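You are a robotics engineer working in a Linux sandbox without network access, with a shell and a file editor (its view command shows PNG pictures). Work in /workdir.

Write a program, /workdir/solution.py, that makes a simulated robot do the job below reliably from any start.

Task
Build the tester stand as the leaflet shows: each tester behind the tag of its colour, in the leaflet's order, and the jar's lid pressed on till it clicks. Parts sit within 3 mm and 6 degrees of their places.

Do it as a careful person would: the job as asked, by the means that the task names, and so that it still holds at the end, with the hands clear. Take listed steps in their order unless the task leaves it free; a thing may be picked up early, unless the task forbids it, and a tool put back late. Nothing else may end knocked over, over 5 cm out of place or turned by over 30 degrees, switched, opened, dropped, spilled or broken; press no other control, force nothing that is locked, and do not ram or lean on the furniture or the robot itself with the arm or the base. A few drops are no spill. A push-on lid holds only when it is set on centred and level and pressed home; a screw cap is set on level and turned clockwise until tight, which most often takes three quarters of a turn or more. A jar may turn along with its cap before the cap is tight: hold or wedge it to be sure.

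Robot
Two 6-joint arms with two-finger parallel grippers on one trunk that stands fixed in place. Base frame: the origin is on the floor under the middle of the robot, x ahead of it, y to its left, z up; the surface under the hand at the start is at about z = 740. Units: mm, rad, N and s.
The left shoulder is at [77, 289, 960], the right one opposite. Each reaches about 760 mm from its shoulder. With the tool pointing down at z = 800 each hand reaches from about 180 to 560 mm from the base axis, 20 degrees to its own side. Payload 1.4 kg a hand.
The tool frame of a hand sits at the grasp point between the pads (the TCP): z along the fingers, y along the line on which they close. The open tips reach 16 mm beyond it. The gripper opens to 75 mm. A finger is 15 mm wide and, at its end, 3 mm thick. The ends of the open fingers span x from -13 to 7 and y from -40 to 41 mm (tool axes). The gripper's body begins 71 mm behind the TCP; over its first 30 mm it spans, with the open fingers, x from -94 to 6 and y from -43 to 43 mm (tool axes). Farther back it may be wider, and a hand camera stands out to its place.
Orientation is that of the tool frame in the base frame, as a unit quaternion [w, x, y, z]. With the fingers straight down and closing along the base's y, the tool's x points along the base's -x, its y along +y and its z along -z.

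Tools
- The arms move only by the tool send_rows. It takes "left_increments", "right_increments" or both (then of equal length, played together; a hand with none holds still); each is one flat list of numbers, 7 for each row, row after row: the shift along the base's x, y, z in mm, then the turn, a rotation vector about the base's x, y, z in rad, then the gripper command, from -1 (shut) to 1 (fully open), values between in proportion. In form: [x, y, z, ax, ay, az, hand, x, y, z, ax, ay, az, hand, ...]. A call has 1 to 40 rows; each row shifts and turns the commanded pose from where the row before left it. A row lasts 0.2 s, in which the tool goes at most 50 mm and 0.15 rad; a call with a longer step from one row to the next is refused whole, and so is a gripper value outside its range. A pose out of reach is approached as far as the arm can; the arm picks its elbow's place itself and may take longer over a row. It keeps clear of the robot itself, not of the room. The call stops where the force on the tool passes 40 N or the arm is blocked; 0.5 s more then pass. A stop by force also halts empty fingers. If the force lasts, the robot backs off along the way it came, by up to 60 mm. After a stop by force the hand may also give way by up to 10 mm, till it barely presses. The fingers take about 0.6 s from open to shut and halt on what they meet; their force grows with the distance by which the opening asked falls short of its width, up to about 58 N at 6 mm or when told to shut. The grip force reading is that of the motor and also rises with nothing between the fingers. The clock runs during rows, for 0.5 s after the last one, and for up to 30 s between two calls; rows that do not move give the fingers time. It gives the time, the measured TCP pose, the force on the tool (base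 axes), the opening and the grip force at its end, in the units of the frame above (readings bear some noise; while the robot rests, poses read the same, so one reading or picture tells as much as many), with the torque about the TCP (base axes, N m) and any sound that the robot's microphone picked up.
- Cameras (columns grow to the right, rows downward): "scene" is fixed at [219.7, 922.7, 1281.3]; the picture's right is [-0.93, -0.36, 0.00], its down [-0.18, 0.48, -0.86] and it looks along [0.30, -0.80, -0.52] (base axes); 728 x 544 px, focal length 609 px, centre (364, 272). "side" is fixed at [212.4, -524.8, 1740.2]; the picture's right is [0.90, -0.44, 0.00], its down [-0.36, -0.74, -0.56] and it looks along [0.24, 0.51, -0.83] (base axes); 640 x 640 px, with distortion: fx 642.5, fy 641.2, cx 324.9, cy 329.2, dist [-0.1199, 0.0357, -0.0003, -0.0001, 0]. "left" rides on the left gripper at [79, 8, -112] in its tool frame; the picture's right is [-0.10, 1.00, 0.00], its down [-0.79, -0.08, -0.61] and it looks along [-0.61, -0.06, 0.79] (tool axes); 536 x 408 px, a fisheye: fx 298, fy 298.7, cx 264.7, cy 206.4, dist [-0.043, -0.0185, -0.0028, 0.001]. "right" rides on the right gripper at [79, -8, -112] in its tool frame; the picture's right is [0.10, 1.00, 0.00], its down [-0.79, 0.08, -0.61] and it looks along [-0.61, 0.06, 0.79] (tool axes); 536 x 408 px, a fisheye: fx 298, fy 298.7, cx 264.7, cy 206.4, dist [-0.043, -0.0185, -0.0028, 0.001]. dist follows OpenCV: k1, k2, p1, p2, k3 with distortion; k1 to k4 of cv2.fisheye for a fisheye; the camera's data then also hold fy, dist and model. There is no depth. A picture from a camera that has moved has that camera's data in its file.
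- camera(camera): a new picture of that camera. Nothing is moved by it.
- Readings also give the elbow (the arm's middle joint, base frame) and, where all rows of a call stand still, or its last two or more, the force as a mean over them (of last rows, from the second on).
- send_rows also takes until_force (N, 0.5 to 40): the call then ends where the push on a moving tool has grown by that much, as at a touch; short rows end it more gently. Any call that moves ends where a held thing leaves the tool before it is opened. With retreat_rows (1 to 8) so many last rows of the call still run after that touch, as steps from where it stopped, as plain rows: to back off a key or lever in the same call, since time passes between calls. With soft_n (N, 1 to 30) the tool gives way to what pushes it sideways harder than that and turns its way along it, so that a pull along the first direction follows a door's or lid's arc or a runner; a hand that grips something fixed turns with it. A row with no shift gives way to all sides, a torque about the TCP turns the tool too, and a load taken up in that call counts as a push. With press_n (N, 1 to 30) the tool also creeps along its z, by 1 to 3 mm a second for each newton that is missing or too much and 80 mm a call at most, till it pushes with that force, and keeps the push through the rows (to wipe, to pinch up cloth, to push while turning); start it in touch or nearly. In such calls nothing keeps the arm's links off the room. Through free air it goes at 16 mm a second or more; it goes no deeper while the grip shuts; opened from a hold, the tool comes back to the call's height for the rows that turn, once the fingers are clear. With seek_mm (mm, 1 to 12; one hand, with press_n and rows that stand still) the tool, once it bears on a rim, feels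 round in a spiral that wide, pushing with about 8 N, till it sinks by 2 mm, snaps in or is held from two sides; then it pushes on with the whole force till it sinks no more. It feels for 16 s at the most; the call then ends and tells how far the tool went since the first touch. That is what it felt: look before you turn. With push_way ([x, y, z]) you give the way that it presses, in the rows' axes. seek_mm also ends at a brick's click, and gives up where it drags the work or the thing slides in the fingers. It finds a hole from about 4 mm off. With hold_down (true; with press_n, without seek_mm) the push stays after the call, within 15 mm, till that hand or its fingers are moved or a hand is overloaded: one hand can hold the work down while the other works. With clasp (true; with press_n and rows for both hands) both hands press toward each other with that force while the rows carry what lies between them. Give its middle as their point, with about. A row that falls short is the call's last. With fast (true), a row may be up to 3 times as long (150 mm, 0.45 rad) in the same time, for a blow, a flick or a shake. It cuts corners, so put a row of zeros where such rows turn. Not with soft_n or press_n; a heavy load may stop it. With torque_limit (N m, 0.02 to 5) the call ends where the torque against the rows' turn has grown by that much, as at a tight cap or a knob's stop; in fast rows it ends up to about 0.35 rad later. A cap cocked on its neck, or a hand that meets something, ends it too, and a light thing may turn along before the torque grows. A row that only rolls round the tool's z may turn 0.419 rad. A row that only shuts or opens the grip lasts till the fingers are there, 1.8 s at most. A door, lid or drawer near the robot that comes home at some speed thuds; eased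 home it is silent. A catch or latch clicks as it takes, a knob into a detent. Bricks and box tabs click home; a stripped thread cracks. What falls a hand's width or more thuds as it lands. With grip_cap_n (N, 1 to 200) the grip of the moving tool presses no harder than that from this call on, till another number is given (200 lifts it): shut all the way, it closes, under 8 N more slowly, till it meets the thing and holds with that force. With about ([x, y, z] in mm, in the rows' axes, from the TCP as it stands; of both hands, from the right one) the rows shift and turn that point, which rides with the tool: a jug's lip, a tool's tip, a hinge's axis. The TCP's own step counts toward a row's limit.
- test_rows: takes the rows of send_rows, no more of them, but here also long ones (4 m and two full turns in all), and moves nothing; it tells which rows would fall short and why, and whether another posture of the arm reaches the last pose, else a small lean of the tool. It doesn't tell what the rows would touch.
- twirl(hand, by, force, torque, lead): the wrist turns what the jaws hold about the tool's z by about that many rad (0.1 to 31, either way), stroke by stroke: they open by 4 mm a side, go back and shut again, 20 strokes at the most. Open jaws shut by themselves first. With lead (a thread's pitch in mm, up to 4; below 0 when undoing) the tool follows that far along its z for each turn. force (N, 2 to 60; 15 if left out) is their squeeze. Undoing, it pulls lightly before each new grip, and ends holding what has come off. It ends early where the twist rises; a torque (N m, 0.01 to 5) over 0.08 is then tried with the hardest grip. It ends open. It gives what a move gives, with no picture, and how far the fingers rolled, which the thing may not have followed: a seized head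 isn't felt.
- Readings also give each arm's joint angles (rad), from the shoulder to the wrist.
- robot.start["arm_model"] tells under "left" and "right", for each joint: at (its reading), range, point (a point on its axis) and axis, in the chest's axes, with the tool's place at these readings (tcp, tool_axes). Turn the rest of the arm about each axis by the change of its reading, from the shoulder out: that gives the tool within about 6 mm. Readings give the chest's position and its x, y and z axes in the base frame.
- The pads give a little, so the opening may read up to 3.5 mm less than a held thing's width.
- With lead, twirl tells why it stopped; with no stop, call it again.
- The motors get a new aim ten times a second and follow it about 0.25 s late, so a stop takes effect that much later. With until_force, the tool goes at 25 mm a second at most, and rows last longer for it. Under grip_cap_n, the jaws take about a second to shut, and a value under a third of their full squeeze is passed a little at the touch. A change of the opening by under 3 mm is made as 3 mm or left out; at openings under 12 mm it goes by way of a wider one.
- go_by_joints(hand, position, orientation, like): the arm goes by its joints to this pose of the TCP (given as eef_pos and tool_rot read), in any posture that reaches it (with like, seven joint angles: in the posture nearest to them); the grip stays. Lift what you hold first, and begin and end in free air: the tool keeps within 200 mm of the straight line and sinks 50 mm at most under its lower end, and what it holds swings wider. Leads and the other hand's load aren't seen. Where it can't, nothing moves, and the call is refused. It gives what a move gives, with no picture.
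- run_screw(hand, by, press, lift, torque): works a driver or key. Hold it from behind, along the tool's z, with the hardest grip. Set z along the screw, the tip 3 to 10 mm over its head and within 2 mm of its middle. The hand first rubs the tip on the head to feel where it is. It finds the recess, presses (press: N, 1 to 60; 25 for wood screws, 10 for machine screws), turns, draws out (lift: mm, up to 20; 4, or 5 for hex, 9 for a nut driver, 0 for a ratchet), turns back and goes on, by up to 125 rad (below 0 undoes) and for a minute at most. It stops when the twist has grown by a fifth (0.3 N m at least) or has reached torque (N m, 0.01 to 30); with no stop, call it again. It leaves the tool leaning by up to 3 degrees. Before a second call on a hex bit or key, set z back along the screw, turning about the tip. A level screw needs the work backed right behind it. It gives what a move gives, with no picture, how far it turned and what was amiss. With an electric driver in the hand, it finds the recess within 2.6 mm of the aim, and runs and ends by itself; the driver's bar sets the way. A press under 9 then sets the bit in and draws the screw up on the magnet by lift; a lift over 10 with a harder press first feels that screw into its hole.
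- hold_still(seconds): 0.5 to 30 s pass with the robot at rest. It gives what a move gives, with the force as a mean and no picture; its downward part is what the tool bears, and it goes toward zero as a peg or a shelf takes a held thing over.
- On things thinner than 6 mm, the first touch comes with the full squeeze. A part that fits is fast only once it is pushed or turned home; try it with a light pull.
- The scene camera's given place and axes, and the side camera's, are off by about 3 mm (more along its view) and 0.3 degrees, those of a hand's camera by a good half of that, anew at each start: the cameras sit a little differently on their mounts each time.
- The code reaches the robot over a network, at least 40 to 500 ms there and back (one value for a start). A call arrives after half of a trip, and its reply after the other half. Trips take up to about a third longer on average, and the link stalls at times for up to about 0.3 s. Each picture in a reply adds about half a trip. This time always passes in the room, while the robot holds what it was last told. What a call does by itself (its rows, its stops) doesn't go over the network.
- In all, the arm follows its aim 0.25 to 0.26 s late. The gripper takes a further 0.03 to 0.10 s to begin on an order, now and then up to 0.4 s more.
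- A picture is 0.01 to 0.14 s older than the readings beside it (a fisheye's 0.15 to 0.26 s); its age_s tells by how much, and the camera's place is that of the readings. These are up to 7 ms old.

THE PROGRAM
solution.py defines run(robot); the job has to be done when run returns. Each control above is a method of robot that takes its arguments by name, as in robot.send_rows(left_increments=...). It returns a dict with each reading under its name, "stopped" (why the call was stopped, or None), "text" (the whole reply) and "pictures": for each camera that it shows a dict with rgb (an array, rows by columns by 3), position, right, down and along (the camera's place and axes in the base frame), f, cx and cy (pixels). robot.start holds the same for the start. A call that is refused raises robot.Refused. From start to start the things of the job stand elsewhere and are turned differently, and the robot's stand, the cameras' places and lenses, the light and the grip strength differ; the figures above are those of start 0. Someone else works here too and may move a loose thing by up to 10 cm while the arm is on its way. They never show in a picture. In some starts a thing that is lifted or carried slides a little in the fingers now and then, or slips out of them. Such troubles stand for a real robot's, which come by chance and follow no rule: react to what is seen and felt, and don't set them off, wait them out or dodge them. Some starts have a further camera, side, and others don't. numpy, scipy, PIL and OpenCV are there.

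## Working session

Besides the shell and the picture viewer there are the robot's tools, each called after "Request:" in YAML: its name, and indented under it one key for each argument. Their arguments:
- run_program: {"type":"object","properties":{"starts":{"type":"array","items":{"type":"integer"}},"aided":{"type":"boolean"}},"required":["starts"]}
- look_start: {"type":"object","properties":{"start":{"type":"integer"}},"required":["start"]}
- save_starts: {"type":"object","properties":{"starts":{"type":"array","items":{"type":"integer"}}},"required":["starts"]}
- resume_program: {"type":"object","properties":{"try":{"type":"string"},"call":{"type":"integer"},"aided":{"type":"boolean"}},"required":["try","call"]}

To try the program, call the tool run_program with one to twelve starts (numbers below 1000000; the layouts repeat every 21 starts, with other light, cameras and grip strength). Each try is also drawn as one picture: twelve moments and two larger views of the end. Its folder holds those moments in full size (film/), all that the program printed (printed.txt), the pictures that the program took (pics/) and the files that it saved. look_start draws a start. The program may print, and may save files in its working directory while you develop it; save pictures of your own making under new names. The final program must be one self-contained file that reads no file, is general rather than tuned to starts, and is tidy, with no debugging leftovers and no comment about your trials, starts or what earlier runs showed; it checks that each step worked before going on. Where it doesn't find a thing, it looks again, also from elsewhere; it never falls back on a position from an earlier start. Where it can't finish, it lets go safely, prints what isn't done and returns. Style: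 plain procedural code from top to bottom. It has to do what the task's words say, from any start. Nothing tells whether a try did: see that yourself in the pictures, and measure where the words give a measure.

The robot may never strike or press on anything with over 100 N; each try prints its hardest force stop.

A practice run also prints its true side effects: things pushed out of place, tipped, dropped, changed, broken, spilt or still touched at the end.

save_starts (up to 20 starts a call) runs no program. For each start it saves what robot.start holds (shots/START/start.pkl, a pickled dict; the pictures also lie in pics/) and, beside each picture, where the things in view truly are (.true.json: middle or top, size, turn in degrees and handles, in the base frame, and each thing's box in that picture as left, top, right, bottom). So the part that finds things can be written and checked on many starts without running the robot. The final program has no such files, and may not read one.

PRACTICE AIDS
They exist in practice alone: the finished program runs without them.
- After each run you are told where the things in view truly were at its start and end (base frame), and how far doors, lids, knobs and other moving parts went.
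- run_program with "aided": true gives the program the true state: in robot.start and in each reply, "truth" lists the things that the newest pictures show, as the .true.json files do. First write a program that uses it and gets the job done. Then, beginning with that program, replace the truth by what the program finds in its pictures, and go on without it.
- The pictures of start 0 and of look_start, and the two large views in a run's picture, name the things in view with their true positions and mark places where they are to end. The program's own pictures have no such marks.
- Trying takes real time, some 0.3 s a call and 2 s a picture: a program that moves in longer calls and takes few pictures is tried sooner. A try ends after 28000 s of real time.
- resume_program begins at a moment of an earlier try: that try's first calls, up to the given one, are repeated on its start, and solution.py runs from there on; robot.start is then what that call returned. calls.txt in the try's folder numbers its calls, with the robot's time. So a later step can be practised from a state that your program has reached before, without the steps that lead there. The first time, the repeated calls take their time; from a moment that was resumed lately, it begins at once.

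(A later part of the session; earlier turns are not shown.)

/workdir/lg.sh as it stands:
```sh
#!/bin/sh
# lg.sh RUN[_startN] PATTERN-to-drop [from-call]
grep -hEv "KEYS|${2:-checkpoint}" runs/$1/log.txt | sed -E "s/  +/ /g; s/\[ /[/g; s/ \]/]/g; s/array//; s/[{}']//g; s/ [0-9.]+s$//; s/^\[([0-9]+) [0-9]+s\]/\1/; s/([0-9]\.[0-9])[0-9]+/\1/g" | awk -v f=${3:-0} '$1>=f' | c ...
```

Request:
run_program:
  starts: [64,65,66,67,68,69,70,71,72,73,74,75]

```text
start 64: the program ran to its end; ended at 1371 s after 713 calls; force stops 0; side effects: none; picture: runs/047_start64/film.png
truly, at the start (base frame, mm): pink stone plinth middle [500.0, 124.0, 750.0], turned -5.0 degrees; stepped side middle [622.0, 446.0, 825.0], turned 2.0 degrees; stepped side middle [665.0, 447.0, 825.0], turned 2.0 degrees; wooden step middle [440.0, 386.0, 754.0], turned -88.0 degrees; wooden step middle [516.0, 388.0, 754.0], turned -88.0 degrees; name board middle [578.0, 390.0, 778.0], turned -88.0 degrees; red scent tag middle [473.0, -114.0, 763.0], turned -90.0 degrees; red tester middle [586.0, -185.0, 784.0], turned -90.0 degrees; orange scent tag middle [472.0, -254.0, 763.0], turned -90.0 degrees; orange tester middle [647.0, -115.0, 784.0], turned -90.0 degrees; yellow scent tag middle [433.0, -114.0, 763.0], turned -90.0 degrees; yellow tester middle [646.0, -185.0, 784.0], turned -90.0 degrees; green scent tag middle [472.0, -184.0, 763.0], turned -90.0 degrees; green tester middle [586.0, -255.0, 784.0], turned -90.0 degrees; blue scent tag middle [432.0, -254.0, 763.0], turned -90.0 degrees; blue tester middle [646.0, -255.0, 784.0], turned -90.0 degrees
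truly, at the end (base frame, mm): pink stone plinth middle [400.0, 120.0, 750.0], turned -35.0 degrees; stepped side middle [493.0, 88.0, 825.0], turned -35.0 degrees; stepped side middle [338.0, 197.0, 825.0], turned -35.0 degrees; wooden step middle [424.0, 155.0, 832.0], turned -35.0 degrees; wooden step middle [395.0, 114.0, 798.0], turned -35.0 degrees; name board middle [444.0, 184.0, 905.0], turned -35.0 degrees; red scent tag middle [367.0, 174.0, 846.0], turned -35.0 degrees; red tester middle [380.0, 194.0, 864.0], turned -46.0 degrees; orange scent tag middle [415.0, 142.0, 846.0], turned -34.0 degrees; orange tester middle [428.0, 161.0, 864.0], turned -56.0 degrees; yellow scent tag middle [462.0, 108.0, 846.0], turned -35.0 degrees; yellow tester middle [476.0, 128.0, 864.0], turned -44.0 degrees; green scent tag middle [338.0, 134.0, 812.0], turned -35.0 degrees; green tester middle [352.0, 153.0, 830.0], turned -38.0 degrees; blue scent tag middle [386.0, 101.0, 812.0], turned -35.0 degrees; blue tester middle [399.0, 120.0, 830.0], turned -44.0 degrees
The tester stand is built.

start 65: the program ran to its end; ended at 1174 s after 705 calls; force stops 0; side effects: none; picture: runs/047_start65/film.png
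truly, at the start (base frame, mm): pink stone plinth middle [520.0, 186.0, 750.0], turned 179.0 degrees; stepped side middle [601.0, 568.0, 825.0], turned 7.0 degrees; stepped side middle [643.0, 573.0, 825.0], turned 7.0 degrees; wooden step middle [426.0, 491.0, 754.0], turned -83.0 degrees; wooden step middle [501.0, 500.0, 754.0], turned -83.0 degrees; name board middle [563.0, 508.0, 778.0], turned -83.0 degrees; red scent tag middle [480.0, -58.0, 763.0], turned -92.0 degrees; red tester middle [592.0, -131.0, 784.0], turned -92.0 degrees; orange scent tag middle [476.0, -198.0, 763.0], turned -92.0 degrees; orange tester middle [654.0, -63.0, 784.0], turned -92.0 degrees; yellow scent tag middle [440.0, -56.0, 763.0], turned -92.0 degrees; yellow tester middle [652.0, -133.0, 784.0], turned -92.0 degrees; green scent tag middle [478.0, -128.0, 763.0], turned -92.0 degrees; green tester middle [590.0, -201.0, 784.0], turned -92.0 degrees; blue scent tag middle [436.0, -196.0, 763.0], turned -92.0 degrees; blue tester middle [650.0, -202.0, 784.0], turned -92.0 degrees
truly, at the end (base frame, mm): pink stone plinth middle [383.0, 158.0, 750.0], turned -55.0 degrees; stepped side middle [460.0, 96.0, 825.0], turned -55.0 degrees; stepped side middle [352.0, 252.0, 825.0], turned -55.0 degrees; wooden step middle [377.0, 154.0, 798.0], turned -55.0 degrees; wooden step middle [418.0, 182.0, 832.0], turned -55.0 degrees; name board middle [447.0, 203.0, 905.0], turned -55.0 degrees; red scent tag middle [372.0, 221.0, 846.0], turned -55.0 degrees; red tester middle [391.0, 234.0, 864.0], turned -62.0 degrees; orange scent tag middle [405.0, 173.0, 846.0], turned -55.0 degrees; orange tester middle [425.0, 187.0, 864.0], turned -60.0 degrees; yellow scent tag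 middle [438.0, 125.0, 846.0], turned -55.0 degrees; yellow tester middle [457.0, 139.0, 864.0], turned -71.0 degrees; green scent tag middle [331.0, 192.0, 812.0], turned -55.0 degrees; green tester middle [350.0, 205.0, 830.0], turned -42.0 degrees; blue scent tag middle [364.0, 144.0, 812.0], turned -55.0 degrees; blue tester middle [384.0, 158.0, 830.0], turned -46.0 degrees
The tester stand is built.

start 66: the program ran to its end; ended at 1122 s after 685 calls; force stops 0; side effects: none; picture: runs/047_start66/film.png
truly, at the start (base frame, mm): pink stone plinth middle [522.0, 127.0, 750.0], turned 37.0 degrees; stepped side middle [578.0, 501.0, 825.0], turned -3.0 degrees; stepped side middle [621.0, 498.0, 825.0], turned -3.0 degrees; wooden step middle [392.0, 457.0, 754.0], turned -93.0 degrees; wooden step middle [468.0, 452.0, 754.0], turned -93.0 degrees; name board middle [530.0, 449.0, 778.0], turned -93.0 degrees; red scent tag middle [471.0, -109.0, 763.0], turned -89.0 degrees; red tester middle [587.0, -177.0, 784.0], turned -89.0 degrees; orange scent tag middle [474.0, -249.0, 763.0], turned -89.0 degrees; orange tester middle [645.0, -106.0, 784.0], turned -89.0 degrees; yellow scent tag middle [431.0, -110.0, 763.0], turned -89.0 degrees; yellow tester middle [647.0, -176.0, 784.0], turned -89.0 degrees; green scent tag middle [473.0, -179.0, 763.0], turned -89.0 degrees; green tester middle [588.0, -247.0, 784.0], turned -89.0 degrees; blue scent tag middle [434.0, -250.0, 763.0], turned -89.0 degrees; blue tester middle [648.0, -246.0, 784.0], turned -89.0 degrees
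truly, at the end (base frame, mm): pink stone plinth middle [415.0, 146.0, 750.0], turned -37.0 degrees; stepped side middle [507.0, 111.0, 825.0], turned -37.0 degrees; stepped side middle [356.0, 226.0, 825.0], turned -37.0 degrees; wooden step middle [440.0, 181.0, 832.0], turned -37.0 degrees; wooden step middle [410.0, 141.0, 798.0], turned -37.0 degrees; name board middle [461.0, 208.0, 905.0], turned -37.0 degrees; red scent tag middle [384.0, 203.0, 846.0], turned -37.0 degrees; red tester middle [398.0, 221.0, 864.0], turned -45.0 degrees; orange scent tag middle [430.0, 168.0, 846.0], turned -37.0 degrees; orange tester middle [445.0, 187.0, 864.0], turned -55.0 degrees; yellow scent tag middle [477.0, 133.0, 846.0], turned -37.0 degrees; yellow tester middle [491.0, 151.0, 864.0], turned -54.0 degrees; green scent tag middle [354.0, 163.0, 812.0], turned -37.0 degrees; green tester middle [367.0, 181.0, 830.0], turned -38.0 degrees; blue scent tag middle [400.0, 128.0, 812.0], turned -37.0 degrees; blue tester middle [414.0, 146.0, 830.0], turned -43.0 degrees
The tester stand is built.

start 67: the program ran to its end; ended at 1394 s after 710 calls; force stops 0; side effects: none; picture: runs/047_start67/film.png
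truly, at the start (base frame, mm): pink stone plinth middle [544.0, 119.0, 750.0], turned 62.0 degrees; stepped side middle [614.0, 479.0, 825.0], turned 2.0 degrees; stepped side middle [657.0, 480.0, 825.0], turned 2.0 degrees; wooden step middle [292.0, 381.0, 748.0], turned 85.0 degrees; wooden step middle [509.0, 421.0, 754.0], turned -88.0 degrees; name board middle [571.0, 423.0, 778.0], turned -88.0 degrees; red scent tag middle [485.0, -169.0, 763.0], turned -88.0 degrees; red tester middle [601.0, -236.0, 784.0], turned -88.0 degrees; orange scent tag middle [490.0, -309.0, 763.0], turned -88.0 degrees; orange tester middle [659.0, -164.0, 784.0], turned -88.0 degrees; yellow scent tag middle [445.0, -171.0, 763.0], turned -88.0 degrees; yellow tester middle [661.0, -234.0, 784.0], turned -88.0 degrees; green scent tag middle [487.0, -239.0, 763.0], turned -88.0 degrees; green tester middle [604.0, -306.0, 784.0], turned -88.0 degrees; blue scent tag middle [450.0, -311.0, 763.0], turned -88.0 degrees; blue tester middle [664.0, -304.0, 784.0], turned -88.0 degrees
truly, at the end (base frame, mm): pink stone plinth middle [412.0, 106.0, 750.0], turned -36.0 degrees; stepped side middle [505.0, 73.0, 825.0], turned -36.0 degrees; stepped side middle [351.0, 185.0, 825.0], turned -36.0 degrees; wooden step middle [407.0, 100.0, 798.0], turned -36.0 degrees; wooden step middle [437.0, 141.0, 832.0], turned -36.0 degrees; name board middle [457.0, 170.0, 905.0], turned -36.0 degrees; red scent tag middle [380.0, 162.0, 846.0], turned -36.0 degrees; red tester middle [394.0, 181.0, 864.0], turned -40.0 degrees; orange scent tag middle [428.0, 128.0, 846.0], turned -36.0 degrees; orange tester middle [442.0, 147.0, 864.0], turned -51.0 degrees; yellow scent tag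 middle [475.0, 94.0, 846.0], turned -36.0 degrees; yellow tester middle [488.0, 114.0, 864.0], turned -40.0 degrees; green scent tag middle [351.0, 121.0, 812.0], turned -36.0 degrees; green tester middle [363.0, 140.0, 830.0], turned -32.0 degrees; blue scent tag middle [398.0, 87.0, 812.0], turned -36.0 degrees; blue tester middle [411.0, 106.0, 830.0], turned -38.0 degrees
Trying again, as the plinth is not where it was.
The tester stand is built.

start 68: the program ran to its end; ended at 1255 s after 712 calls; force stops 0; side effects: none; picture: runs/047_start68/film.png
truly, at the start (base frame, mm): pink stone plinth middle [499.0, 75.0, 750.0], turned -137.0 degrees; stepped side middle [596.0, 457.0, 825.0], turned 5.0 degrees; stepped side middle [638.0, 460.0, 825.0], turned 5.0 degrees; wooden step middle [418.0, 387.0, 754.0], turned -85.0 degrees; wooden step middle [493.0, 393.0, 754.0], turned -85.0 degrees; name board middle [555.0, 398.0, 778.0], turned -85.0 degrees; red scent tag middle [465.0, -155.0, 763.0], turned -90.0 degrees; red tester middle [579.0, -225.0, 784.0], turned -90.0 degrees; orange scent tag middle [465.0, -295.0, 763.0], turned -90.0 degrees; orange tester middle [639.0, -155.0, 784.0], turned -90.0 degrees; yellow scent tag middle [425.0, -155.0, 763.0], turned -90.0 degrees; yellow tester middle [639.0, -225.0, 784.0], turned -90.0 degrees; green scent tag middle [465.0, -225.0, 763.0], turned -90.0 degrees; green tester middle [579.0, -295.0, 784.0], turned -90.0 degrees; blue scent tag middle [425.0, -295.0, 763.0], turned -90.0 degrees; blue tester middle [639.0, -295.0, 784.0], turned -90.0 degrees
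truly, at the end (base frame, mm): pink stone plinth middle [409.0, 83.0, 750.0], turned -56.0 degrees; stepped side middle [485.0, 20.0, 825.0], turned -56.0 degrees; stepped side middle [379.0, 177.0, 825.0], turned -56.0 degrees; wooden step middle [445.0, 107.0, 832.0], turned -56.0 degrees; wooden step middle [402.0, 79.0, 798.0], turned -56.0 degrees; name board middle [473.0, 127.0, 905.0], turned -56.0 degrees; red scent tag middle [399.0, 146.0, 846.0], turned -56.0 degrees; red tester middle [419.0, 159.0, 864.0], turned -46.0 degrees; orange scent tag middle [432.0, 98.0, 846.0], turned -56.0 degrees; orange tester middle [451.0, 111.0, 864.0], turned -69.0 degrees; yellow scent tag middle [464.0, 50.0, 846.0], turned -56.0 degrees; yellow tester middle [483.0, 62.0, 864.0], turned -58.0 degrees; green scent tag middle [357.0, 117.0, 812.0], turned -56.0 degrees; green tester middle [376.0, 131.0, 830.0], turned -38.0 degrees; blue scent tag middle [389.0, 69.0, 812.0], turned -56.0 degrees; blue tester middle [409.0, 83.0, 830.0], turned -43.0 degrees
Trying again, as the fingers missed the tester blue.
The tester stand is built.

start 69: the program ran to its end; ended at 1120 s after 673 calls; force stops 0; side effects: none; picture: runs/047_start69/film.png
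truly, at the start (base frame, mm): pink stone plinth middle [506.0, 126.0, 750.0], turned 36.0 degrees; stepped side middle [616.0, 504.0, 825.0], turned 2.0 degrees; stepped side middle [659.0, 506.0, 825.0], turned 2.0 degrees; wooden step middle [315.0, 421.0, 748.0], turned -99.0 degrees; wooden step middle [511.0, 444.0, 754.0], turned -88.0 degrees; name board middle [573.0, 447.0, 778.0], turned -88.0 degrees; red scent tag middle [503.0, -164.0, 763.0], turned -91.0 degrees; red tester middle [616.0, -235.0, 784.0], turned -91.0 degrees; orange scent tag middle [501.0, -304.0, 763.0], turned -91.0 degrees; orange tester middle [677.0, -166.0, 784.0], turned -91.0 degrees; yellow scent tag middle [463.0, -163.0, 763.0], turned -91.0 degrees; yellow tester middle [676.0, -236.0, 784.0], turned -91.0 degrees; green scent tag middle [502.0, -234.0, 763.0], turned -91.0 degrees; green tester middle [615.0, -305.0, 784.0], turned -91.0 degrees; blue scent tag middle [461.0, -303.0, 763.0], turned -91.0 degrees; blue tester middle [675.0, -306.0, 784.0], turned -91.0 degrees
truly, at the end (base frame, mm): pink stone plinth middle [390.0, 103.0, 750.0], turned -44.0 degrees; stepped side middle [478.0, 57.0, 825.0], turned -44.0 degrees; stepped side middle [341.0, 189.0, 825.0], turned -44.0 degrees; wooden step middle [385.0, 98.0, 798.0], turned -44.0 degrees; wooden step middle [420.0, 134.0, 832.0], turned -44.0 degrees; name board middle [444.0, 160.0, 905.0], turned -44.0 degrees; red scent tag middle [366.0, 162.0, 846.0], turned -44.0 degrees; red tester middle [383.0, 179.0, 864.0], turned -41.0 degrees; orange scent tag middle [408.0, 122.0, 846.0], turned -44.0 degrees; orange tester middle [425.0, 139.0, 864.0], turned -52.0 degrees; yellow scent tag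 middle [450.0, 82.0, 846.0], turned -44.0 degrees; yellow tester middle [466.0, 100.0, 864.0], turned -52.0 degrees; green scent tag middle [333.0, 126.0, 812.0], turned -44.0 degrees; green tester middle [349.0, 142.0, 830.0], turned -34.0 degrees; blue scent tag middle [374.0, 86.0, 812.0], turned -44.0 degrees; blue tester middle [390.0, 103.0, 830.0], turned -40.0 degrees
The tester stand is built.

start 70: the program ran to its end; ended at 1389 s after 741 calls; force stops 0; side effects: none; picture: runs/047_start70/film.png
truly, at the start (base frame, mm): pink stone plinth middle [472.0, 35.0, 750.0], turned 121.0 degrees; stepped side middle [582.0, 401.0, 825.0], turned 4.0 degrees; stepped side middle [625.0, 404.0, 825.0], turned 4.0 degrees; wooden step middle [404.0, 332.0, 754.0], turned -86.0 degrees; wooden step middle [479.0, 338.0, 754.0], turned -86.0 degrees; name board middle [541.0, 342.0, 778.0], turned -86.0 degrees; red scent tag middle [485.0, -230.0, 763.0], turned -93.0 degrees; red tester middle [594.0, -306.0, 784.0], turned -93.0 degrees; orange scent tag middle [476.0, -370.0, 763.0], turned -93.0 degrees; orange tester middle [658.0, -240.0, 784.0], turned -93.0 degrees; yellow scent tag middle [445.0, -227.0, 763.0], turned -93.0 degrees; yellow tester middle [654.0, -310.0, 784.0], turned -93.0 degrees; green scent tag middle [480.0, -300.0, 763.0], turned -93.0 degrees; green tester middle [590.0, -376.0, 784.0], turned -93.0 degrees; blue scent tag middle [436.0, -367.0, 763.0], turned -93.0 degrees; blue tester middle [650.0, -380.0, 784.0], turned -93.0 degrees
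truly, at the end (base frame, mm): pink stone plinth middle [416.0, 25.0, 750.0], turned -33.0 degrees; stepped side middle [511.0, -3.0, 825.0], turned -33.0 degrees; stepped side middle [352.0, 100.0, 825.0], turned -33.0 degrees; wooden step middle [440.0, 61.0, 832.0], turned -33.0 degrees; wooden step middle [412.0, 19.0, 798.0], turned -33.0 degrees; name board middle [458.0, 91.0, 905.0], turned -33.0 degrees; red scent tag middle [383.0, 80.0, 846.0], turned -33.0 degrees; red tester middle [394.0, 99.0, 864.0], turned -44.0 degrees; orange scent tag middle [431.0, 48.0, 846.0], turned -33.0 degrees; orange tester middle [444.0, 68.0, 864.0], turned -43.0 degrees; yellow scent tag middle [480.0, 16.0, 846.0], turned -33.0 degrees; yellow tester middle [493.0, 36.0, 864.0], turned -54.0 degrees; green scent tag middle [355.0, 37.0, 812.0], turned -33.0 degrees; green tester middle [367.0, 57.0, 830.0], turned -35.0 degrees; blue scent tag middle [404.0, 6.0, 812.0], turned -33.0 degrees; blue tester middle [416.0, 26.0, 830.0], turned -43.0 degrees
Trying again, as the plinth has shifted.
Trying again, as the tester purple does not go in.
Trying again, as the cup slipped out of the fingers.
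Trying again, as the cup lies out of reach.
Trying again, as the cup lies out of reach.
Trying again, as the cup lies out of reach.
Trying again, as the cup lies out of reach.
Trying again, as the cup lies out of reach.
Trying again, as the cup lies out of reach.
Trying again, as the cup lies out of reach.
Trying again, as the cup lies out of reach.
Trying again, as the cup lies out of reach.
Stopped, as the cup could not be put in its place. Not done: cup, jar, lid, last check.

start 71: the program ran to its end; ended at 1262 s after 727 calls; force stops 0; side effects: none; picture: runs/047_start71/film.png
truly, at the start (base frame, mm): pink stone plinth middle [536.0, 120.0, 750.0], turned 100.0 degrees; stepped side middle [617.0, 469.0, 825.0], turned -4.0 degrees; stepped side middle [660.0, 466.0, 825.0], turned -4.0 degrees; wooden step middle [430.0, 427.0, 754.0], turned -94.0 degrees; wooden step middle [506.0, 422.0, 754.0], turned -94.0 degrees; name board middle [568.0, 417.0, 778.0], turned -94.0 degrees; red scent tag middle [476.0, -118.0, 763.0], turned -91.0 degrees; red tester middle [589.0, -190.0, 784.0], turned -91.0 degrees; orange scent tag middle [474.0, -257.0, 763.0], turned -91.0 degrees; orange tester middle [650.0, -121.0, 784.0], turned -91.0 degrees; yellow scent tag middle [436.0, -117.0, 763.0], turned -91.0 degrees; yellow tester middle [649.0, -191.0, 784.0], turned -91.0 degrees; green scent tag middle [475.0, -188.0, 763.0], turned -91.0 degrees; green tester middle [588.0, -259.0, 784.0], turned -91.0 degrees; blue scent tag middle [434.0, -257.0, 763.0], turned -91.0 degrees; blue tester middle [648.0, -261.0, 784.0], turned -91.0 degrees
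truly, at the end (base frame, mm): pink stone plinth middle [397.0, 112.0, 750.0], turned -38.0 degrees; stepped side middle [489.0, 74.0, 825.0], turned -38.0 degrees; stepped side middle [340.0, 192.0, 825.0], turned -38.0 degrees; wooden step middle [424.0, 144.0, 832.0], turned -39.0 degrees; wooden step middle [392.0, 106.0, 798.0], turned -38.0 degrees; name board middle [445.0, 173.0, 905.0], turned -38.0 degrees; red scent tag middle [369.0, 169.0, 846.0], turned -39.0 degrees; red tester middle [383.0, 186.0, 864.0], turned -47.0 degrees; orange scent tag middle [414.0, 132.0, 846.0], turned -39.0 degrees; orange tester middle [428.0, 150.0, 864.0], turned -57.0 degrees; yellow scent tag middle [459.0, 96.0, 846.0], turned -39.0 degrees; yellow tester middle [473.0, 114.0, 864.0], turned -56.0 degrees; green scent tag middle [337.0, 129.0, 812.0], turned -38.0 degrees; green tester middle [352.0, 147.0, 830.0], turned -39.0 degrees; blue scent tag middle [383.0, 93.0, 812.0], turned -38.0 degrees; blue tester middle [397.0, 112.0, 830.0], turned -45.0 degrees
Trying again, as the left hand was stopped on its way.
The tester stand is built.

start 72: the program ran to its end; ended at 1309 s after 611 calls; force stops 0; side effects: none; picture: runs/047_start72/film.png
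truly, at the start (base frame, mm): pink stone plinth middle [527.0, 28.0, 750.0], turned -41.0 degrees; stepped side middle [583.0, 449.0, 825.0], turned 9.0 degrees; stepped side middle [625.0, 456.0, 825.0], turned 9.0 degrees; wooden step middle [410.0, 367.0, 754.0], turned -81.0 degrees; wooden step middle [485.0, 378.0, 754.0], turned -81.0 degrees; name board middle [547.0, 388.0, 778.0], turned -81.0 degrees; red scent tag middle [465.0, -205.0, 763.0], turned -90.0 degrees; red tester middle [579.0, -275.0, 784.0], turned -90.0 degrees; orange scent tag middle [465.0, -345.0, 763.0], turned -90.0 degrees; orange tester middle [639.0, -205.0, 784.0], turned -90.0 degrees; yellow scent tag middle [425.0, -205.0, 763.0], turned -90.0 degrees; yellow tester middle [639.0, -275.0, 784.0], turned -90.0 degrees; green scent tag middle [465.0, -275.0, 763.0], turned -90.0 degrees; green tester middle [579.0, -345.0, 784.0], turned -90.0 degrees; blue scent tag middle [425.0, -345.0, 763.0], turned -90.0 degrees; blue tester middle [639.0, -345.0, 784.0], turned -90.0 degrees
truly, at the end (base frame, mm): pink stone plinth middle [406.0, 39.0, 750.0], turned -35.0 degrees; stepped side middle [500.0, 8.0, 825.0], turned -35.0 degrees; stepped side middle [343.0, 116.0, 825.0], turned -35.0 degrees; wooden step middle [430.0, 75.0, 832.0], turned -35.0 degrees; wooden step middle [401.0, 33.0, 798.0], turned -35.0 degrees; name board middle [450.0, 103.0, 905.0], turned -34.0 degrees; red scent tag middle [373.0, 94.0, 846.0], turned -35.0 degrees; red tester middle [386.0, 113.0, 864.0], turned -42.0 degrees; orange scent tag middle [421.0, 61.0, 846.0], turned -35.0 degrees; orange tester middle [435.0, 80.0, 864.0], turned -43.0 degrees; yellow scent tag middle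 [468.0, 29.0, 846.0], turned -35.0 degrees; yellow tester middle [482.0, 47.0, 864.0], turned -53.0 degrees; green scent tag middle [344.0, 52.0, 812.0], turned -34.0 degrees; green tester middle [358.0, 72.0, 830.0], turned -33.0 degrees; blue scent tag middle [392.0, 20.0, 812.0], turned -35.0 degrees; blue tester middle [405.0, 39.0, 830.0], turned -41.0 degrees
The tester stand is built.

start 73: the program ran to its end; ended at 1213 s after 637 calls; force stops 0; side effects: none; picture: runs/047_start73/film.png
truly, at the start (base frame, mm): pink stone plinth middle [485.0, 118.0, 750.0], turned -2.0 degrees; stepped side middle [621.0, 481.0, 825.0], turned 2.0 degrees; stepped side middle [664.0, 483.0, 825.0], turned 2.0 degrees; wooden step middle [441.0, 419.0, 754.0], turned -88.0 degrees; wooden step middle [516.0, 422.0, 754.0], turned -88.0 degrees; name board middle [578.0, 425.0, 778.0], turned -88.0 degrees; red scent tag middle [469.0, -136.0, 763.0], turned -91.0 degrees; red tester middle [582.0, -208.0, 784.0], turned -91.0 degrees; orange scent tag middle [467.0, -276.0, 763.0], turned -91.0 degrees; orange tester middle [643.0, -139.0, 784.0], turned -91.0 degrees; yellow scent tag middle [429.0, -135.0, 763.0], turned -91.0 degrees; yellow tester middle [642.0, -209.0, 784.0], turned -91.0 degrees; green scent tag middle [468.0, -206.0, 763.0], turned -91.0 degrees; green tester middle [581.0, -278.0, 784.0], turned -91.0 degrees; blue scent tag middle [427.0, -275.0, 763.0], turned -91.0 degrees; blue tester middle [641.0, -279.0, 784.0], turned -91.0 degrees
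truly, at the end (base frame, mm): pink stone plinth middle [387.0, 105.0, 750.0], turned -35.0 degrees; stepped side middle [480.0, 73.0, 825.0], turned -35.0 degrees; stepped side middle [325.0, 183.0, 825.0], turned -35.0 degrees; wooden step middle [411.0, 140.0, 832.0], turned -35.0 degrees; wooden step middle [382.0, 99.0, 798.0], turned -35.0 degrees; name board middle [431.0, 169.0, 905.0], turned -35.0 degrees; red scent tag middle [354.0, 160.0, 846.0], turned -35.0 degrees; red tester middle [368.0, 179.0, 864.0], turned -45.0 degrees; orange scent tag middle [401.0, 126.0, 846.0], turned -35.0 degrees; orange tester middle [415.0, 146.0, 864.0], turned -55.0 degrees; yellow scent tag middle [449.0, 93.0, 846.0], turned -35.0 degrees; yellow tester middle [462.0, 113.0, 864.0], turned -43.0 degrees; green scent tag middle [325.0, 120.0, 812.0], turned -35.0 degrees; green tester middle [338.0, 138.0, 830.0], turned -36.0 degrees; blue scent tag middle [372.0, 86.0, 812.0], turned -35.0 degrees; blue tester middle [386.0, 105.0, 830.0], turned -43.0 degrees
Trying again, as the fingers missed the plinth.
Trying again, as the step 2 slipped out of the fingers.
Trying again, as the cup slipped out of the fingers.
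Trying again, as the cup lies out of reach.
Trying again, as the cup lies out of reach.
Trying again, as the cup lies out of reach.
Trying again, as the cup lies out of reach.
Trying again, as the cup lies out of reach.
Trying again, as the cup lies out of reach.
Trying again, as the cup lies out of reach.
Trying again, as the cup lies out of reach.
Trying again, as the cup lies out of reach.
Stopped, as the cup could not be put in its place. Not done: cup, jar, lid, last check.

start 74: the program ran to its end; ended at 1072 s after 656 calls; force stops 0; side effects: none; picture: runs/047_start74/film.png
truly, at the start (base frame, mm): pink stone plinth middle [542.0, 142.0, 750.0], turned -96.0 degrees; stepped side middle [620.0, 476.0, 825.0], turned -3.0 degrees; stepped side middle [663.0, 474.0, 825.0], turned -3.0 degrees; wooden step middle [307.0, 339.0, 748.0], turned -69.0 degrees; wooden step middle [475.0, 415.0, 754.0], turned -83.0 degrees; name board middle [572.0, 423.0, 778.0], turned -93.0 degrees; red scent tag middle [469.0, -129.0, 763.0], turned -91.0 degrees; red tester middle [582.0, -202.0, 784.0], turned -91.0 degrees; orange scent tag middle [466.0, -269.0, 763.0], turned -91.0 degrees; orange tester middle [643.0, -133.0, 784.0], turned -91.0 degrees; yellow scent tag middle [429.0, -129.0, 763.0], turned -91.0 degrees; yellow tester middle [642.0, -203.0, 784.0], turned -91.0 degrees; green scent tag middle [468.0, -199.0, 763.0], turned -91.0 degrees; green tester middle [580.0, -272.0, 784.0], turned -91.0 degrees; blue scent tag middle [426.0, -269.0, 763.0], turned -91.0 degrees; blue tester middle [640.0, -273.0, 784.0], turned -91.0 degrees
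truly, at the end (base frame, mm): pink stone plinth middle [411.0, 107.0, 750.0], turned -49.0 degrees; stepped side middle [494.0, 53.0, 825.0], turned -49.0 degrees; stepped side middle [370.0, 197.0, 825.0], turned -49.0 degrees; wooden step middle [443.0, 135.0, 832.0], turned -49.0 degrees; wooden step middle [405.0, 102.0, 798.0], turned -49.0 degrees; name board middle [470.0, 158.0, 905.0], turned -49.0 degrees; red scent tag middle [393.0, 168.0, 846.0], turned -49.0 degrees; red tester middle [412.0, 183.0, 864.0], turned -59.0 degrees; orange scent tag middle [431.0, 125.0, 846.0], turned -49.0 degrees; orange tester middle [448.0, 140.0, 864.0], turned -59.0 degrees; yellow scent tag middle [469.0, 81.0, 846.0], turned -49.0 degrees; yellow tester middle [487.0, 96.0, 864.0], turned -58.0 degrees; green scent tag middle [355.0, 136.0, 812.0], turned -49.0 degrees; green tester middle [372.0, 150.0, 830.0], turned -39.0 degrees; blue scent tag middle [393.0, 91.0, 812.0], turned -49.0 degrees; blue tester middle [410.0, 107.0, 830.0], turned -44.0 degrees
Trying again, as the fingers missed the plinth.
The tester stand is built.

start 75: the program ran to its end; ended at 1239 s after 617 calls; force stops 0; side effects: none; picture: runs/047_start75/film.png
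truly, at the start (base frame, mm): pink stone plinth middle [479.0, 122.0, 750.0], turned -58.0 degrees; stepped side middle [578.0, 504.0, 825.0], turned -4.0 degrees; stepped side middle [620.0, 501.0, 825.0], turned -4.0 degrees; wooden step middle [391.0, 462.0, 754.0], turned -94.0 degrees; wooden step middle [467.0, 456.0, 754.0], turned -94.0 degrees; name board middle [529.0, 452.0, 778.0], turned -94.0 degrees; red scent tag middle [484.0, -121.0, 763.0], turned -91.0 degrees; red tester middle [596.0, -194.0, 784.0], turned -91.0 degrees; orange scent tag middle [481.0, -261.0, 763.0], turned -91.0 degrees; orange tester middle [658.0, -125.0, 784.0], turned -91.0 degrees; yellow scent tag middle [444.0, -121.0, 763.0], turned -91.0 degrees; yellow tester middle [656.0, -195.0, 784.0], turned -91.0 degrees; green scent tag middle [482.0, -191.0, 763.0], turned -91.0 degrees; green tester middle [595.0, -264.0, 784.0], turned -91.0 degrees; blue scent tag middle [441.0, -261.0, 763.0], turned -91.0 degrees; blue tester middle [655.0, -265.0, 784.0], turned -91.0 degrees
truly, at the end (base frame, mm): pink stone plinth middle [414.0, 142.0, 750.0], turned -47.0 degrees; stepped side middle [499.0, 92.0, 825.0], turned -47.0 degrees; stepped side middle [369.0, 231.0, 825.0], turned -47.0 degrees; wooden step middle [445.0, 172.0, 832.0], turned -47.0 degrees; wooden step middle [408.0, 137.0, 798.0], turned -47.0 degrees; name board middle [470.0, 196.0, 905.0], turned -47.0 degrees; red scent tag middle [394.0, 203.0, 846.0], turned -46.0 degrees; red tester middle [410.0, 219.0, 864.0], turned -46.0 degrees; orange scent tag middle [433.0, 161.0, 846.0], turned -47.0 degrees; orange tester middle [450.0, 177.0, 864.0], turned -57.0 degrees; yellow scent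 tag middle [473.0, 118.0, 846.0], turned -47.0 degrees; yellow tester middle [490.0, 135.0, 864.0], turned -56.0 degrees; green scent tag middle [357.0, 168.0, 812.0], turned -47.0 degrees; green tester middle [373.0, 185.0, 830.0], turned -39.0 degrees; blue scent tag middle [396.0, 127.0, 812.0], turned -47.0 degrees; blue tester middle [413.0, 143.0, 830.0], turned -44.0 degrees
The tester stand is built.
```

```bash
cd /workdir && for s in 70 73; do echo == $s; ./lg.sh 047_start$s "checkpoint|guess" | sed -n '/PICK left cup/,$p' | head -34; done; ls runs/047_start70/film | tail -4; python - <<'E'
import cv2,glob,numpy as np
ims=[]
for s in (70,73):
    fs=sorted(glob.glob(f'/workdir/runs/047_start{s}/pics/*_left.png'))[-3:]
    ims.append(np.hstack([cv2.resize(cv2.imread(f)[::-1,::-1],None,fx=.75,fy=.75) for f in fs]))
cv2.imwrite('/workdir/viz/v.png',np.vstack(ims))
E
```

```text
== 70
688 PICK left cup [-2.9 0.2 48.] 20.0 40 0.0
690 look left left tray: 0.9, plinth: 0.6, cup: 0.8
693 look left left tray: 0.9, plinth: 0.7, cup: 0.7
696 over cup 0.8
698 look left left tray: 0.8, cup: 0.7
700 shut [-2.2 0.8 -0.9 -0.1 0.0 -0.1] 39.3
702 !! stopped in row 5 (left hand): the held thing left the tool; the commanded pose is now the measured one []
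702 TROUBLE the cup slipped out of the fingers
703 watch left 0.0 [435.6 194.9 1002.0 -18.9 148.9 5.0] 1
705 KEY heard thud
706 look left plinth: 0.8, left tray: 0.7, right tray: 0.9
706 watch left 0.9 [492.8 185.8 916.5 105.8 130.1 -13.9] 2
708 look left plinth: 0.8, left tray: 0.2, right tray: 0.9
708 REFOUND cup True [507. 152. 760.] 90.0 -72.0 None
708 ease -137.7
708 rescue -100.0
708 TROUBLE the cup lies out of reach
708 watch left 0.1 [477.8 163.6 914.5 64.0 -168.2 0.] 2
710 look left plinth: 0.9, left tray: 0.6
710 watch left 0.9 [465.4 194.4 918.9 105.9 130.1 -13.9] 2
712 look left plinth: 0.8, left tray: 0.3
712 REFOUND cup True [506. 153. 762.] 89.0 -96.0 None
712 ease -135.2
712 rescue -100.0
712 TROUBLE the cup lies out of reach
712 watch left 0.1 [477.6 164.7 914.3 64.2 -168.1 0.] 2
714 look left plinth: 0.9, left tray: 0.7
714 watch left 0.8 [462.2 207.1 984.7 81.4 145.3 -10.7] 2
716 look left plinth: 0.8, left tray: 0.8, right tray: 0.7
716 REFOUND cup True [506. 153. 763.] 89.0 -22.0 None
716 ease -135.2
716 rescue -100.0
716 TROUBLE the cup lies out of reach
716 watch left 0.0 None 0
== 73
580 PICK left cup [-2.9 -0.2 48.] 30.0 40 0.0
580 tight route left -4.3
583 look left left tray: 0.9, cup: 0.8
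586 look left left tray: 0.8, cup: 0.7
589 over cup -0.4
592 look left left tray: 0.8, cup: 0.8
593 shut [-1.2 -0.1 -1.2 -0.1 0.0 0.0] 39.3
595 watch right 0.3 [235.7 -129.4 960.6 -91.8 107.2 38.0] 2
598 !! stopped in row 6 (left hand): the held thing left the tool; the commanded pose is now the measured one []
598 TROUBLE the cup slipped out of the fingers
599 watch left 0.0 [468.2 264.1 998.5 -31.9 147.0 8.5] 2
602 look left plinth: 0.9, left tray: 0.7
602 watch left 0.5 [474.4 425.9 1012.1 13.4 149.4 -3.6] 2
604 look left left tray: 0.8, plinth: 0.6, right tray: 0.8
604 REFOUND cup True [647. 369. 767.] 102.0 87.0 None
604 ease -98.9
604 rescue -87.2
604 TROUBLE the cup lies out of reach
604 watch left 0.1 [527.5 379.0 942.1 -13.6 149.4 3.6] 2
606 look left left tray: 0.8
606 watch left 0.7 [580.4 429.0 910.1 39.5 145.4 -10.6] 2
608 look left left tray: 0.8, plinth: 0.9, right tray: 0.9
608 REFOUND cup True [643. 398. 776.] 71.0 92.0 None
608 ease -100.1
608 rescue -93.6
608 TROUBLE the cup lies out of reach
608 watch left 0.1 [526.6 340.7 942.1 -7.6 149.8 2.0] 2
610 look left left tray: 0.7
610 watch left 0.7 [579.2 428.8 911.9 39.5 145.4 -10.6] 2
612 look left left tray: 0.8, plinth: 0.9, right tray: 0.9
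612 REFOUND cup True [642. 397. 777.] 71.0 92.0 None
612 ease -98.6
612 rescue -92.4
612 TROUBLE the cup lies out of reach
08_838s.png
09_981s.png
10_1208s.png
11_1389s.png
```

View /workdir/viz/v.png

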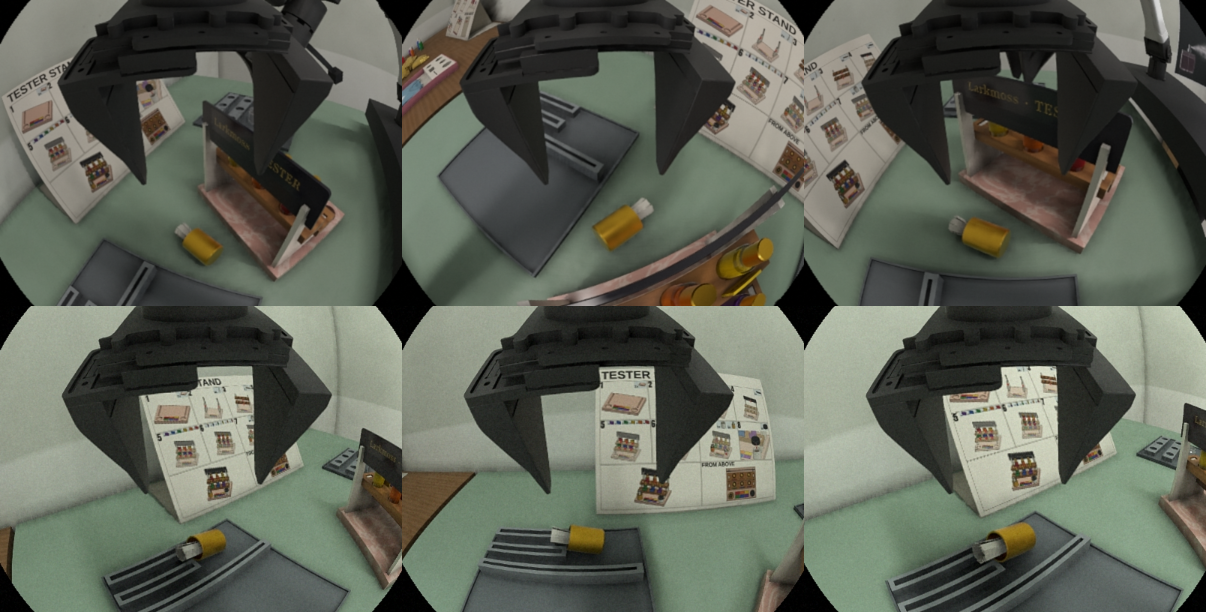

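```bash
cd /workdir && cat src/p5_find.py | sed -n 1,294p
```

```text
# ---------------------------------------------------------- finding things

STOCK = {
    'left tray': {'side 1': (-55, 45, 90), 'side 2': (-55, 88, 90), 'board': (0, 0, 0)},
    'right tray': {
        'tester purple': (-70, 0, 0), 'tester red': (0, 0, 0), 'tester green': (70, 0, 0),
        'tester orange': (-70, 60, 0), 'tester yellow': (0, 60, 0), 'tester blue': (70, 60, 0),
        'tag red': (-70, -114, 0), 'tag green': (0, -114, 0), 'tag orange': (70, -114, 0),
        'tag yellow': (-70, -154, 0), 'tag purple': (0, -154, 0), 'tag blue': (70, -154, 0)}}
SOCKET_FLOOR, TRAY_FLOOR = 8.0, 6.0
ROUND, PLATES = ('tester', 'cup', 'jar', 'lid'), ('side', 'board', 'tag')
LEANS = dict(step=[35, -35, 90, -90, 150, 180], tester=[70, 90, 110], cup=[90], jar=[90], lid=[25])


def kind_of(name):
    return name.split()[0]


def declare_things():
    """Makes a node for each thing; none of them is found yet."""
    for name in ('right tray', 'left tray', 'plinth', 'jar', 'lid', 'cup', 'step 1', 'step 2'):
        put(name, None, shift(z=TABLE), on_surface(1, 1))
        NODES[name].update(lost=True, seen=False)
    for tray, parts in STOCK.items():
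        for name, (x, y, yaw) in parts.items():
            put(name, tray, shift(x, y, SOCKET_FLOOR) @ turn(z=yaw), spread(0.4, 0.4, 0.2, 0.3, 0.3, 0.3), True)


def map_cells(points):
    """The columns and rows of points on a map of the table with 2 mm to a cell."""
    return np.clip((points[..., :2] + (0, 560)) / 2, 0, (499, 639)).astype(np.int32)


def map_values(field, points):
    cells = map_cells(points)
    return field[cells[..., 1], cells[..., 0]]


def relief(name):
    """A map of the height of all that stands on the table, but for one thing."""
    heights = np.full((640, 500), TABLE, np.float32)
    solids = [apply(W, skin(solid)) for form, W in on_table(name) for solid in form['solids']]
    for points in sorted(solids, key=lambda points: points[:, 2].max()):
        cv2.fillConvexPoly(heights, cv2.convexHull(map_cells(points)), points[:, 2].max())
    return heights


def resting(name, posture, spots, heights):
    """Shifts that bring a thing in some posture to rest on the heights at these spots."""
    points = apply(posture, NODES[name]['shape']['skin'])
    return np.c_[spots, (map_values(heights, spots[:, None] + points[:, :2]) - points[:, 2]).max(1)]


def over(name, points, margin=0.0):
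    """Which points of the table lie under a thing."""
    local, form = apply(inv(where(name)), np.c_[points, np.full(len(points), TABLE)]), NODES[name]['shape']
    return ((local > form['low'] - margin) & (local < form['high'] + margin))[:, :2].all(1)


def may_have_fallen(name):
    return NODES[name]['seen'] and name not in ('plinth', *STOCK)


def floor_under(points, name):
    """What a thing would be on at these points: a tray, the plinth, the table (None), or 'taken'."""
    floors, fallen = np.where(points[:, 0] < LEAFLET, None, 'taken'), may_have_fallen(name)
    for thing in [thing for thing in things() if name not in lineage(thing) and lineage(thing)[-1] not in HANDS]:
        if thing in STOCK or (thing == 'plinth' and fallen):
            floors[over(thing, points) & (floors != 'taken')] = 'taken' if name in ('plinth', *STOCK) else thing
        elif not fallen or kind_of(thing) == kind_of(name) or 'plinth' not in lineage(thing):
            floors[over(thing, points, 0 if fallen else 10)] = 'taken'
    return floors


def alone(name, floor):
    """The scenery with nothing but a thing on its floor."""
    return {key: (NODES[key]['shape'], where(key)) for key in family(name) + [floor] * (floor in things())}


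def breadth(name):
    """Turns the x axis into the one that a part topples about, and y into the way in which it falls."""
    return turn(z=0 if kind_of(name) in ('board', 'tag', 'step') else 90)


def postures(name):
    """The ways in which a thing may rest, about its middle. Those that look alike stay as they were."""
    kind, leans = kind_of(name), [0]
    if may_have_fallen(name):
        leans += [20, 45, 70, 90, -20, -45, -70, -90] if kind in PLATES else LEANS[kind]
    yaws = np.arange(-180, 180, 5 if NODES[name]['shape']['high'][0] > 100 else 10)
    if name in STOCK or kind in ('board', 'tag'):
        yaws = np.arange(-120, -59, 5) if name in STOCK else yaw_of(where(name)) + yaws[abs(yaws) < 90]
    return [turn(z=yaw) @ breadth(name) @ turn(x=lean) @ inv(breadth(name)) @ shift(z=-middle_of(name)[2])
            for lean in leans for yaw in (yaws if lean or kind not in ROUND else [0])]


def tint_of(pic):
    """By how much (log) the colours of a picture differ from the paints."""
    C, pixels = where(pic['node']), RNG.random((800, 2)) * pic['rgb'].shape[1::-1]
    depth, colour, _ = cast(scenery().values(), C[:3, 3], sight_line(pic, pixels) @ C[:3, :3].T)
    known = in_picture(pic, pixels) & (depth > 150) & (colour != PAINT['wall']).any(1)
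    change = log_colour(colours_at(pic, 1.5, pixels)) - log_colour(colour)
    return np.median(np.vstack([change[known], np.zeros(3)]), 0)


def unexplained(pic):
    """A mask of the pixels that show none of the known parts."""
    mask, to_camera = np.ones(pic['rgb'].shape[:2], np.uint8), inv(where(pic['node']))
    for form, W in on_table('plinth', *STOCK):
        for points in (apply(to_camera @ W, skin(solid)) for solid in form['solids']):
            if (points[:, 2] > 0.3 * norm(points)).all():
                cv2.fillConvexPoly(mask, cv2.convexHull(project(pic, points).astype(np.int32)), 0)
    return mask


def paint_scores(pic, name, moves, tint, mask):
    """How well the colours of a thing's faces fit (up to 1) when it is shifted by each of the moves."""
    C, form, W = where(pic['node']), NODES[name]['shape'], where(name)
    rays = unit(apply(W, RNG.uniform(form['low'], form['high'], (40, 3))) - C[:3, 3])
    depth, colour, item = cast([(form, W)], C[:3, 3], rays)
    pixels = project(pic, ((depth[:, None] * rays)[item == 0] + moves[:, None]) @ C[:3, :3])
    change = log_colour(colours_at(pic, 1.5, pixels)) - log_colour(colour[item == 0]) - tint
    shade = change.mean(-1, keepdims=True)
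    column, row = np.clip(pixels.astype(int), 0, np.subtract(mask.shape[::-1], 1)).transpose(2, 0, 1)
    likeness = np.exp(-norm(shade / 0.7) ** 2 - norm((change - shade) / 0.35) ** 2) * mask[row, column]
    return likeness.sum(1) / max(1, (item == 0).sum())


def guesses(pic, name, centre, reach, heights):
    """Likely poses of a thing within a box, best first, by a coarse match of its edges and colours."""
    form, C, tint, mask = NODES[name]['shape'], where(pic['node']), tint_of(pic), unexplained(pic)
    step = np.clip(norm(form['high'] - form['low']) / 28, 3.5, 9)
    grid = np.meshgrid(*(np.arange(c - r, c + r + 1, step) for c, r in zip(centre, reach)))
    grid = np.stack(grid, -1).reshape(-1, 2)
    floors, rays = floor_under(grid, name), np.c_[grid, map_values(heights, grid) + 15] - C[:3, 3]
    shown = in_picture(pic, project(pic, rays @ C[:3, :3]), -30) & (unit(rays) @ C[:3, 2] > 0.4) & (floors != 'taken')
    if kind_of(name) in ROUND:
        shown &= cast(scenery().values(), C[:3, 3], unit(rays))[0] > norm(rays) - 20
    tiles = (grid - grid[0]) // (0.4 * np.median(norm(rays))) @ [1, 100] + 0.5 * floors.astype(bool)
    memory, found, ways = remember(), [], postures(name)
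    for tile, posture in itertools.product(np.unique(tiles[shown]), ways):
        mine = shown & (tiles == tile)
        spots = resting(name, posture, grid[mine], heights)
        middle = spots[norm(spots - spots.mean(0)).argmin()]
        NODES[name].update(parent=None, T=pose(middle) @ posture, lost=False)
        s = edge_samples(dict(pic, wide=True), family(name), alone(name, floors[mine][0]), 4.0)
        if len(s['item']) >= 8:
            s = subset(s, np.argsort(-s['sure'] * RNG.random(len(s['sure'])))[:90])
            points = (apply(inv(C), s['point']) + ((spots - middle) @ C[:3, :3])[:, None]).astype(np.float32)
            pixels = project(pic, points)
            blur = float(np.clip(round(0.7 * step * pic['f'] / norm(middle - C[:3, 3])), 1.5, 7))
            score = edge_scores(pic, s, pixels, blur) * in_picture(pic, pixels).mean(1)
            top = np.argsort(-score)[:100 if may_have_fallen(name) else 12]
            if may_have_fallen(name):
                lofty = np.clip((spots[top, 2] - TABLE - 25) / 150, 0, 0.25)
                score[top] *= (1 - lofty) * min(1, s['sure'].sum() / 25) ** 0.5
                score[top] *= 0.3 + paint_scores(pic, name, spots[top] - middle, tint, mask)
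            found += [(score[k], pose(spots[k]) @ posture) for k in top if score[k] > 0.25]
    restore(memory)
    best = []
    for _, W in sorted(found, key=lambda guess: -guess[0])[:2000]:
        if len(best) < 6 + len(ways) / 40 and all(max(np.divide(apart(W, V), (3 * step, 20))) > 1 for V in best):
            best.append(W)
    return best


def try_guess(pic, name, W, cov=None):
    """Fits a thing from a guess, and leaves the filter as it was.

    The outcome tells how well it fits, how sure the find is, the pose with its spread, and the filter's state.
    """
    memory, outcome, fallen = remember(), dict(share=0.0, sure=0.0), may_have_fallen(name)
    doubt = spread(6, 6, 6, 8, 8, 6) if fallen else on_surface(6, 4)
    for _ in range(2 if cov is None else 1):
        restore(memory)
        floor = holder_of(name) or floor_under(apply(W, [middle_of(name)])[:, :2], name)[0]
        if floor == 'taken':
            return outcome
        put(name, floor, inv(where(floor)) @ W, in_own_frame(name, W, doubt) if cov is None else cov + np.eye(6) * 1e-4)
        NODES[name].update(lost=False, seen=True)
        share, W = fit(pic, family(name), 0.3), where(name)
        if share < 0.3:
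            break
    points = skin_of(name)
    afloat = floor not in HANDS and (points[:, 2] - map_values(relief(name), points)).min() > 12
    share *= points[:, 2].min() > TABLE - 8 and not afloat
    shown = len(edge_samples(pic, family(name), scenery())['item'])
    whole = len(edge_samples(dict(pic, wide=True), family(name), alone(name, floor))['item'])
    states = NODES[name]['states']
    needed = max(0.65 * whole, 50 if cov is None or not fallen else 28)
    outcome.update(share=share, sure=share * min(1, shown / needed), edges=shown,
                   pose=W, cov=BELIEF['cov'][states, states], state=remember())
    restore(memory)
    log('   guess', name, apply(W, middle_of(name)).round(), np.degrees(np.arccos(0.999999 * W[2, 2])).round(), yaw_of(W).round(), round(share, 2), shown, whole)
    return outcome


def turn_if_reversed(pic, name):
    """A step or the plinth looks nearly the same when turned round; this keeps the better way."""
    if kind_of(name) not in ('plinth', 'step') or (inv(where(name)) @ where(pic['node']))[2, 3] < 50:
        return False
    ahead, reverse = (try_guess(pic, name, where(name) @ turn(z=yaw)) for yaw in (0, 180))
    if reverse['sure'] > max(ahead['sure'], 0.6):
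        restore(reverse['state'])
    return reverse['sure'] > max(ahead['sure'], 0.6)


def merit_of(outcome):
    return outcome['share'] * outcome['edges'] ** 0.15


def accept(pic, name, outcomes):
    sound = [outcome for outcome in outcomes if outcome['sure'] > 0.78]
    if sound:
        restore(max(sound, key=merit_of)['state'])
        turn_if_reversed(pic, name)


def hunting_grounds(name):
    """The middle and the half size of the parts of the table where a thing is looked for, in turn."""
    x, y, *reach = {'right tray': (590, -220, 100, 170), 'left tray': (560, 420, 100, 170),
                    'plinth': (500, 100, 130, 180)}.get(name, (420, 380, 190, 200))
    if name not in ('plinth', *STOCK) and kind_of(name) != 'step':
        tray = 'left tray' if name == 'cup' or name in STOCK['left tray'] else 'right tray'
        (x, y), reach = where(tray)[:2, 3], (170, 150)
    grounds = [(*where(name)[:2, 3], 140, 140)] * NODES[name]['seen'] + [(x, y, *reach)]
    grounds += [(480, band, 280, 220) for band in sorted((-320, 80, 480), key=lambda band: abs(band - y))]
    return np.reshape(grounds, (-1, 2, 2))


def look_at_spot(spot, half, stay):
    camera = min(HANDS, key=lambda hand: norm(spot - ARM[hand]['base']) + 1000 * bool(held(hand)))
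    watch(camera, spot + list(itertools.product((-half, 0, half), (-half, 0, half), [0])), stay=stay, slant=1.2)
    return look(camera)


def search(pic, name, centre, reach, checked):
    """Searches a picture for a lost thing. A doubtful find, or one that may have fallen, needs a second look."""
    heights, outcomes = cv2.erode(relief(name), np.ones((5, 5))), []
    for W in [where(name)] * NODES[name]['seen'] + guesses(pic, name, centre, reach, heights):
        outcomes.append(try_guess(pic, name, W))
        if outcomes[-1]['sure'] > 0.88 and not may_have_fallen(name):
            break
    if not may_have_fallen(name):
        accept(pic, name, outcomes)
    hints = sorted((outcome for outcome in outcomes if outcome['share'] > 0.64), key=lambda hint: -merit_of(hint))
    spots = [apply(hint['pose'], middle_of(name)) for hint in hints]
    for spot in spots[:2]:
        if NODES[name]['lost'] and sum(norm(spot - earlier) < 15 for earlier in checked) < 2:
            checked.append(spot)
            pic = look_at_spot(spot, 45, -1)
            accept(pic, name, [try_guess(pic, name, hint['pose'], hint['cov']) for hint in hints])


def find(name):
    """Looks for a lost thing with the fixed cameras, and with a hand's from several places."""
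    for hand in HANDS:
        room = gap(arm_balls(hand, joints(hand)), unknown())
        if room < 15:
            glide(hand, shift(z=25 - room) @ where(hand))
    views, checked = [(0, 0), *ROBOT['fixed'], (-0.6, -0.4), (0.3, 0.6), (0.3, -0.6)], []
    if kind_of(name) not in ROUND and not may_have_fallen(name):
        views.sort(key=lambda view: view not in ROBOT['fixed'])
    for (centre, reach), view in itertools.product(hunting_grounds(name), views):
        if view in ROBOT['fixed']:
            pic = look(view)
        else:
            pic = look_at_spot(np.r_[centre + view * reach, TABLE + 15], 90, -1 if any(view) else 0.03)
        search(pic, name, centre, reach, checked)
        if not NODES[name]['lost']:
            return


def find_lost(*needed):
    """Finds these things and what they stand on, where they are lost."""
    for name in [link for name in needed for link in lineage(name)[::-1]]:
        if NODES[name]['lost']:
            find(name)
        if NODES[name]['lost']:
            raise Trouble(f'the {name} cannot be found')


def expect(camera, name, leeway=10):
    """Looks at a thing; if it, or what it stands on, has gone by more than leeway (mm), the plan is void."""
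    before, pic, root = NODES[name]['T'], look(camera, name, SHIFTS), lineage(name)[-1]
    if turn_if_reversed(pic, name):
        raise Trouble(f'the {name} lies the other way round')
    if UNSEEN < pic['share'][name] < 0.5:
        NODES[root if root in pic['astray'] else name]['lost'] = root not in HANDS
        raise Trouble(f'the {name} is not where it was')
    if apart(before, NODES[name]['T'])[0] > leeway:
        raise Trouble(f'the {name} has shifted')
```

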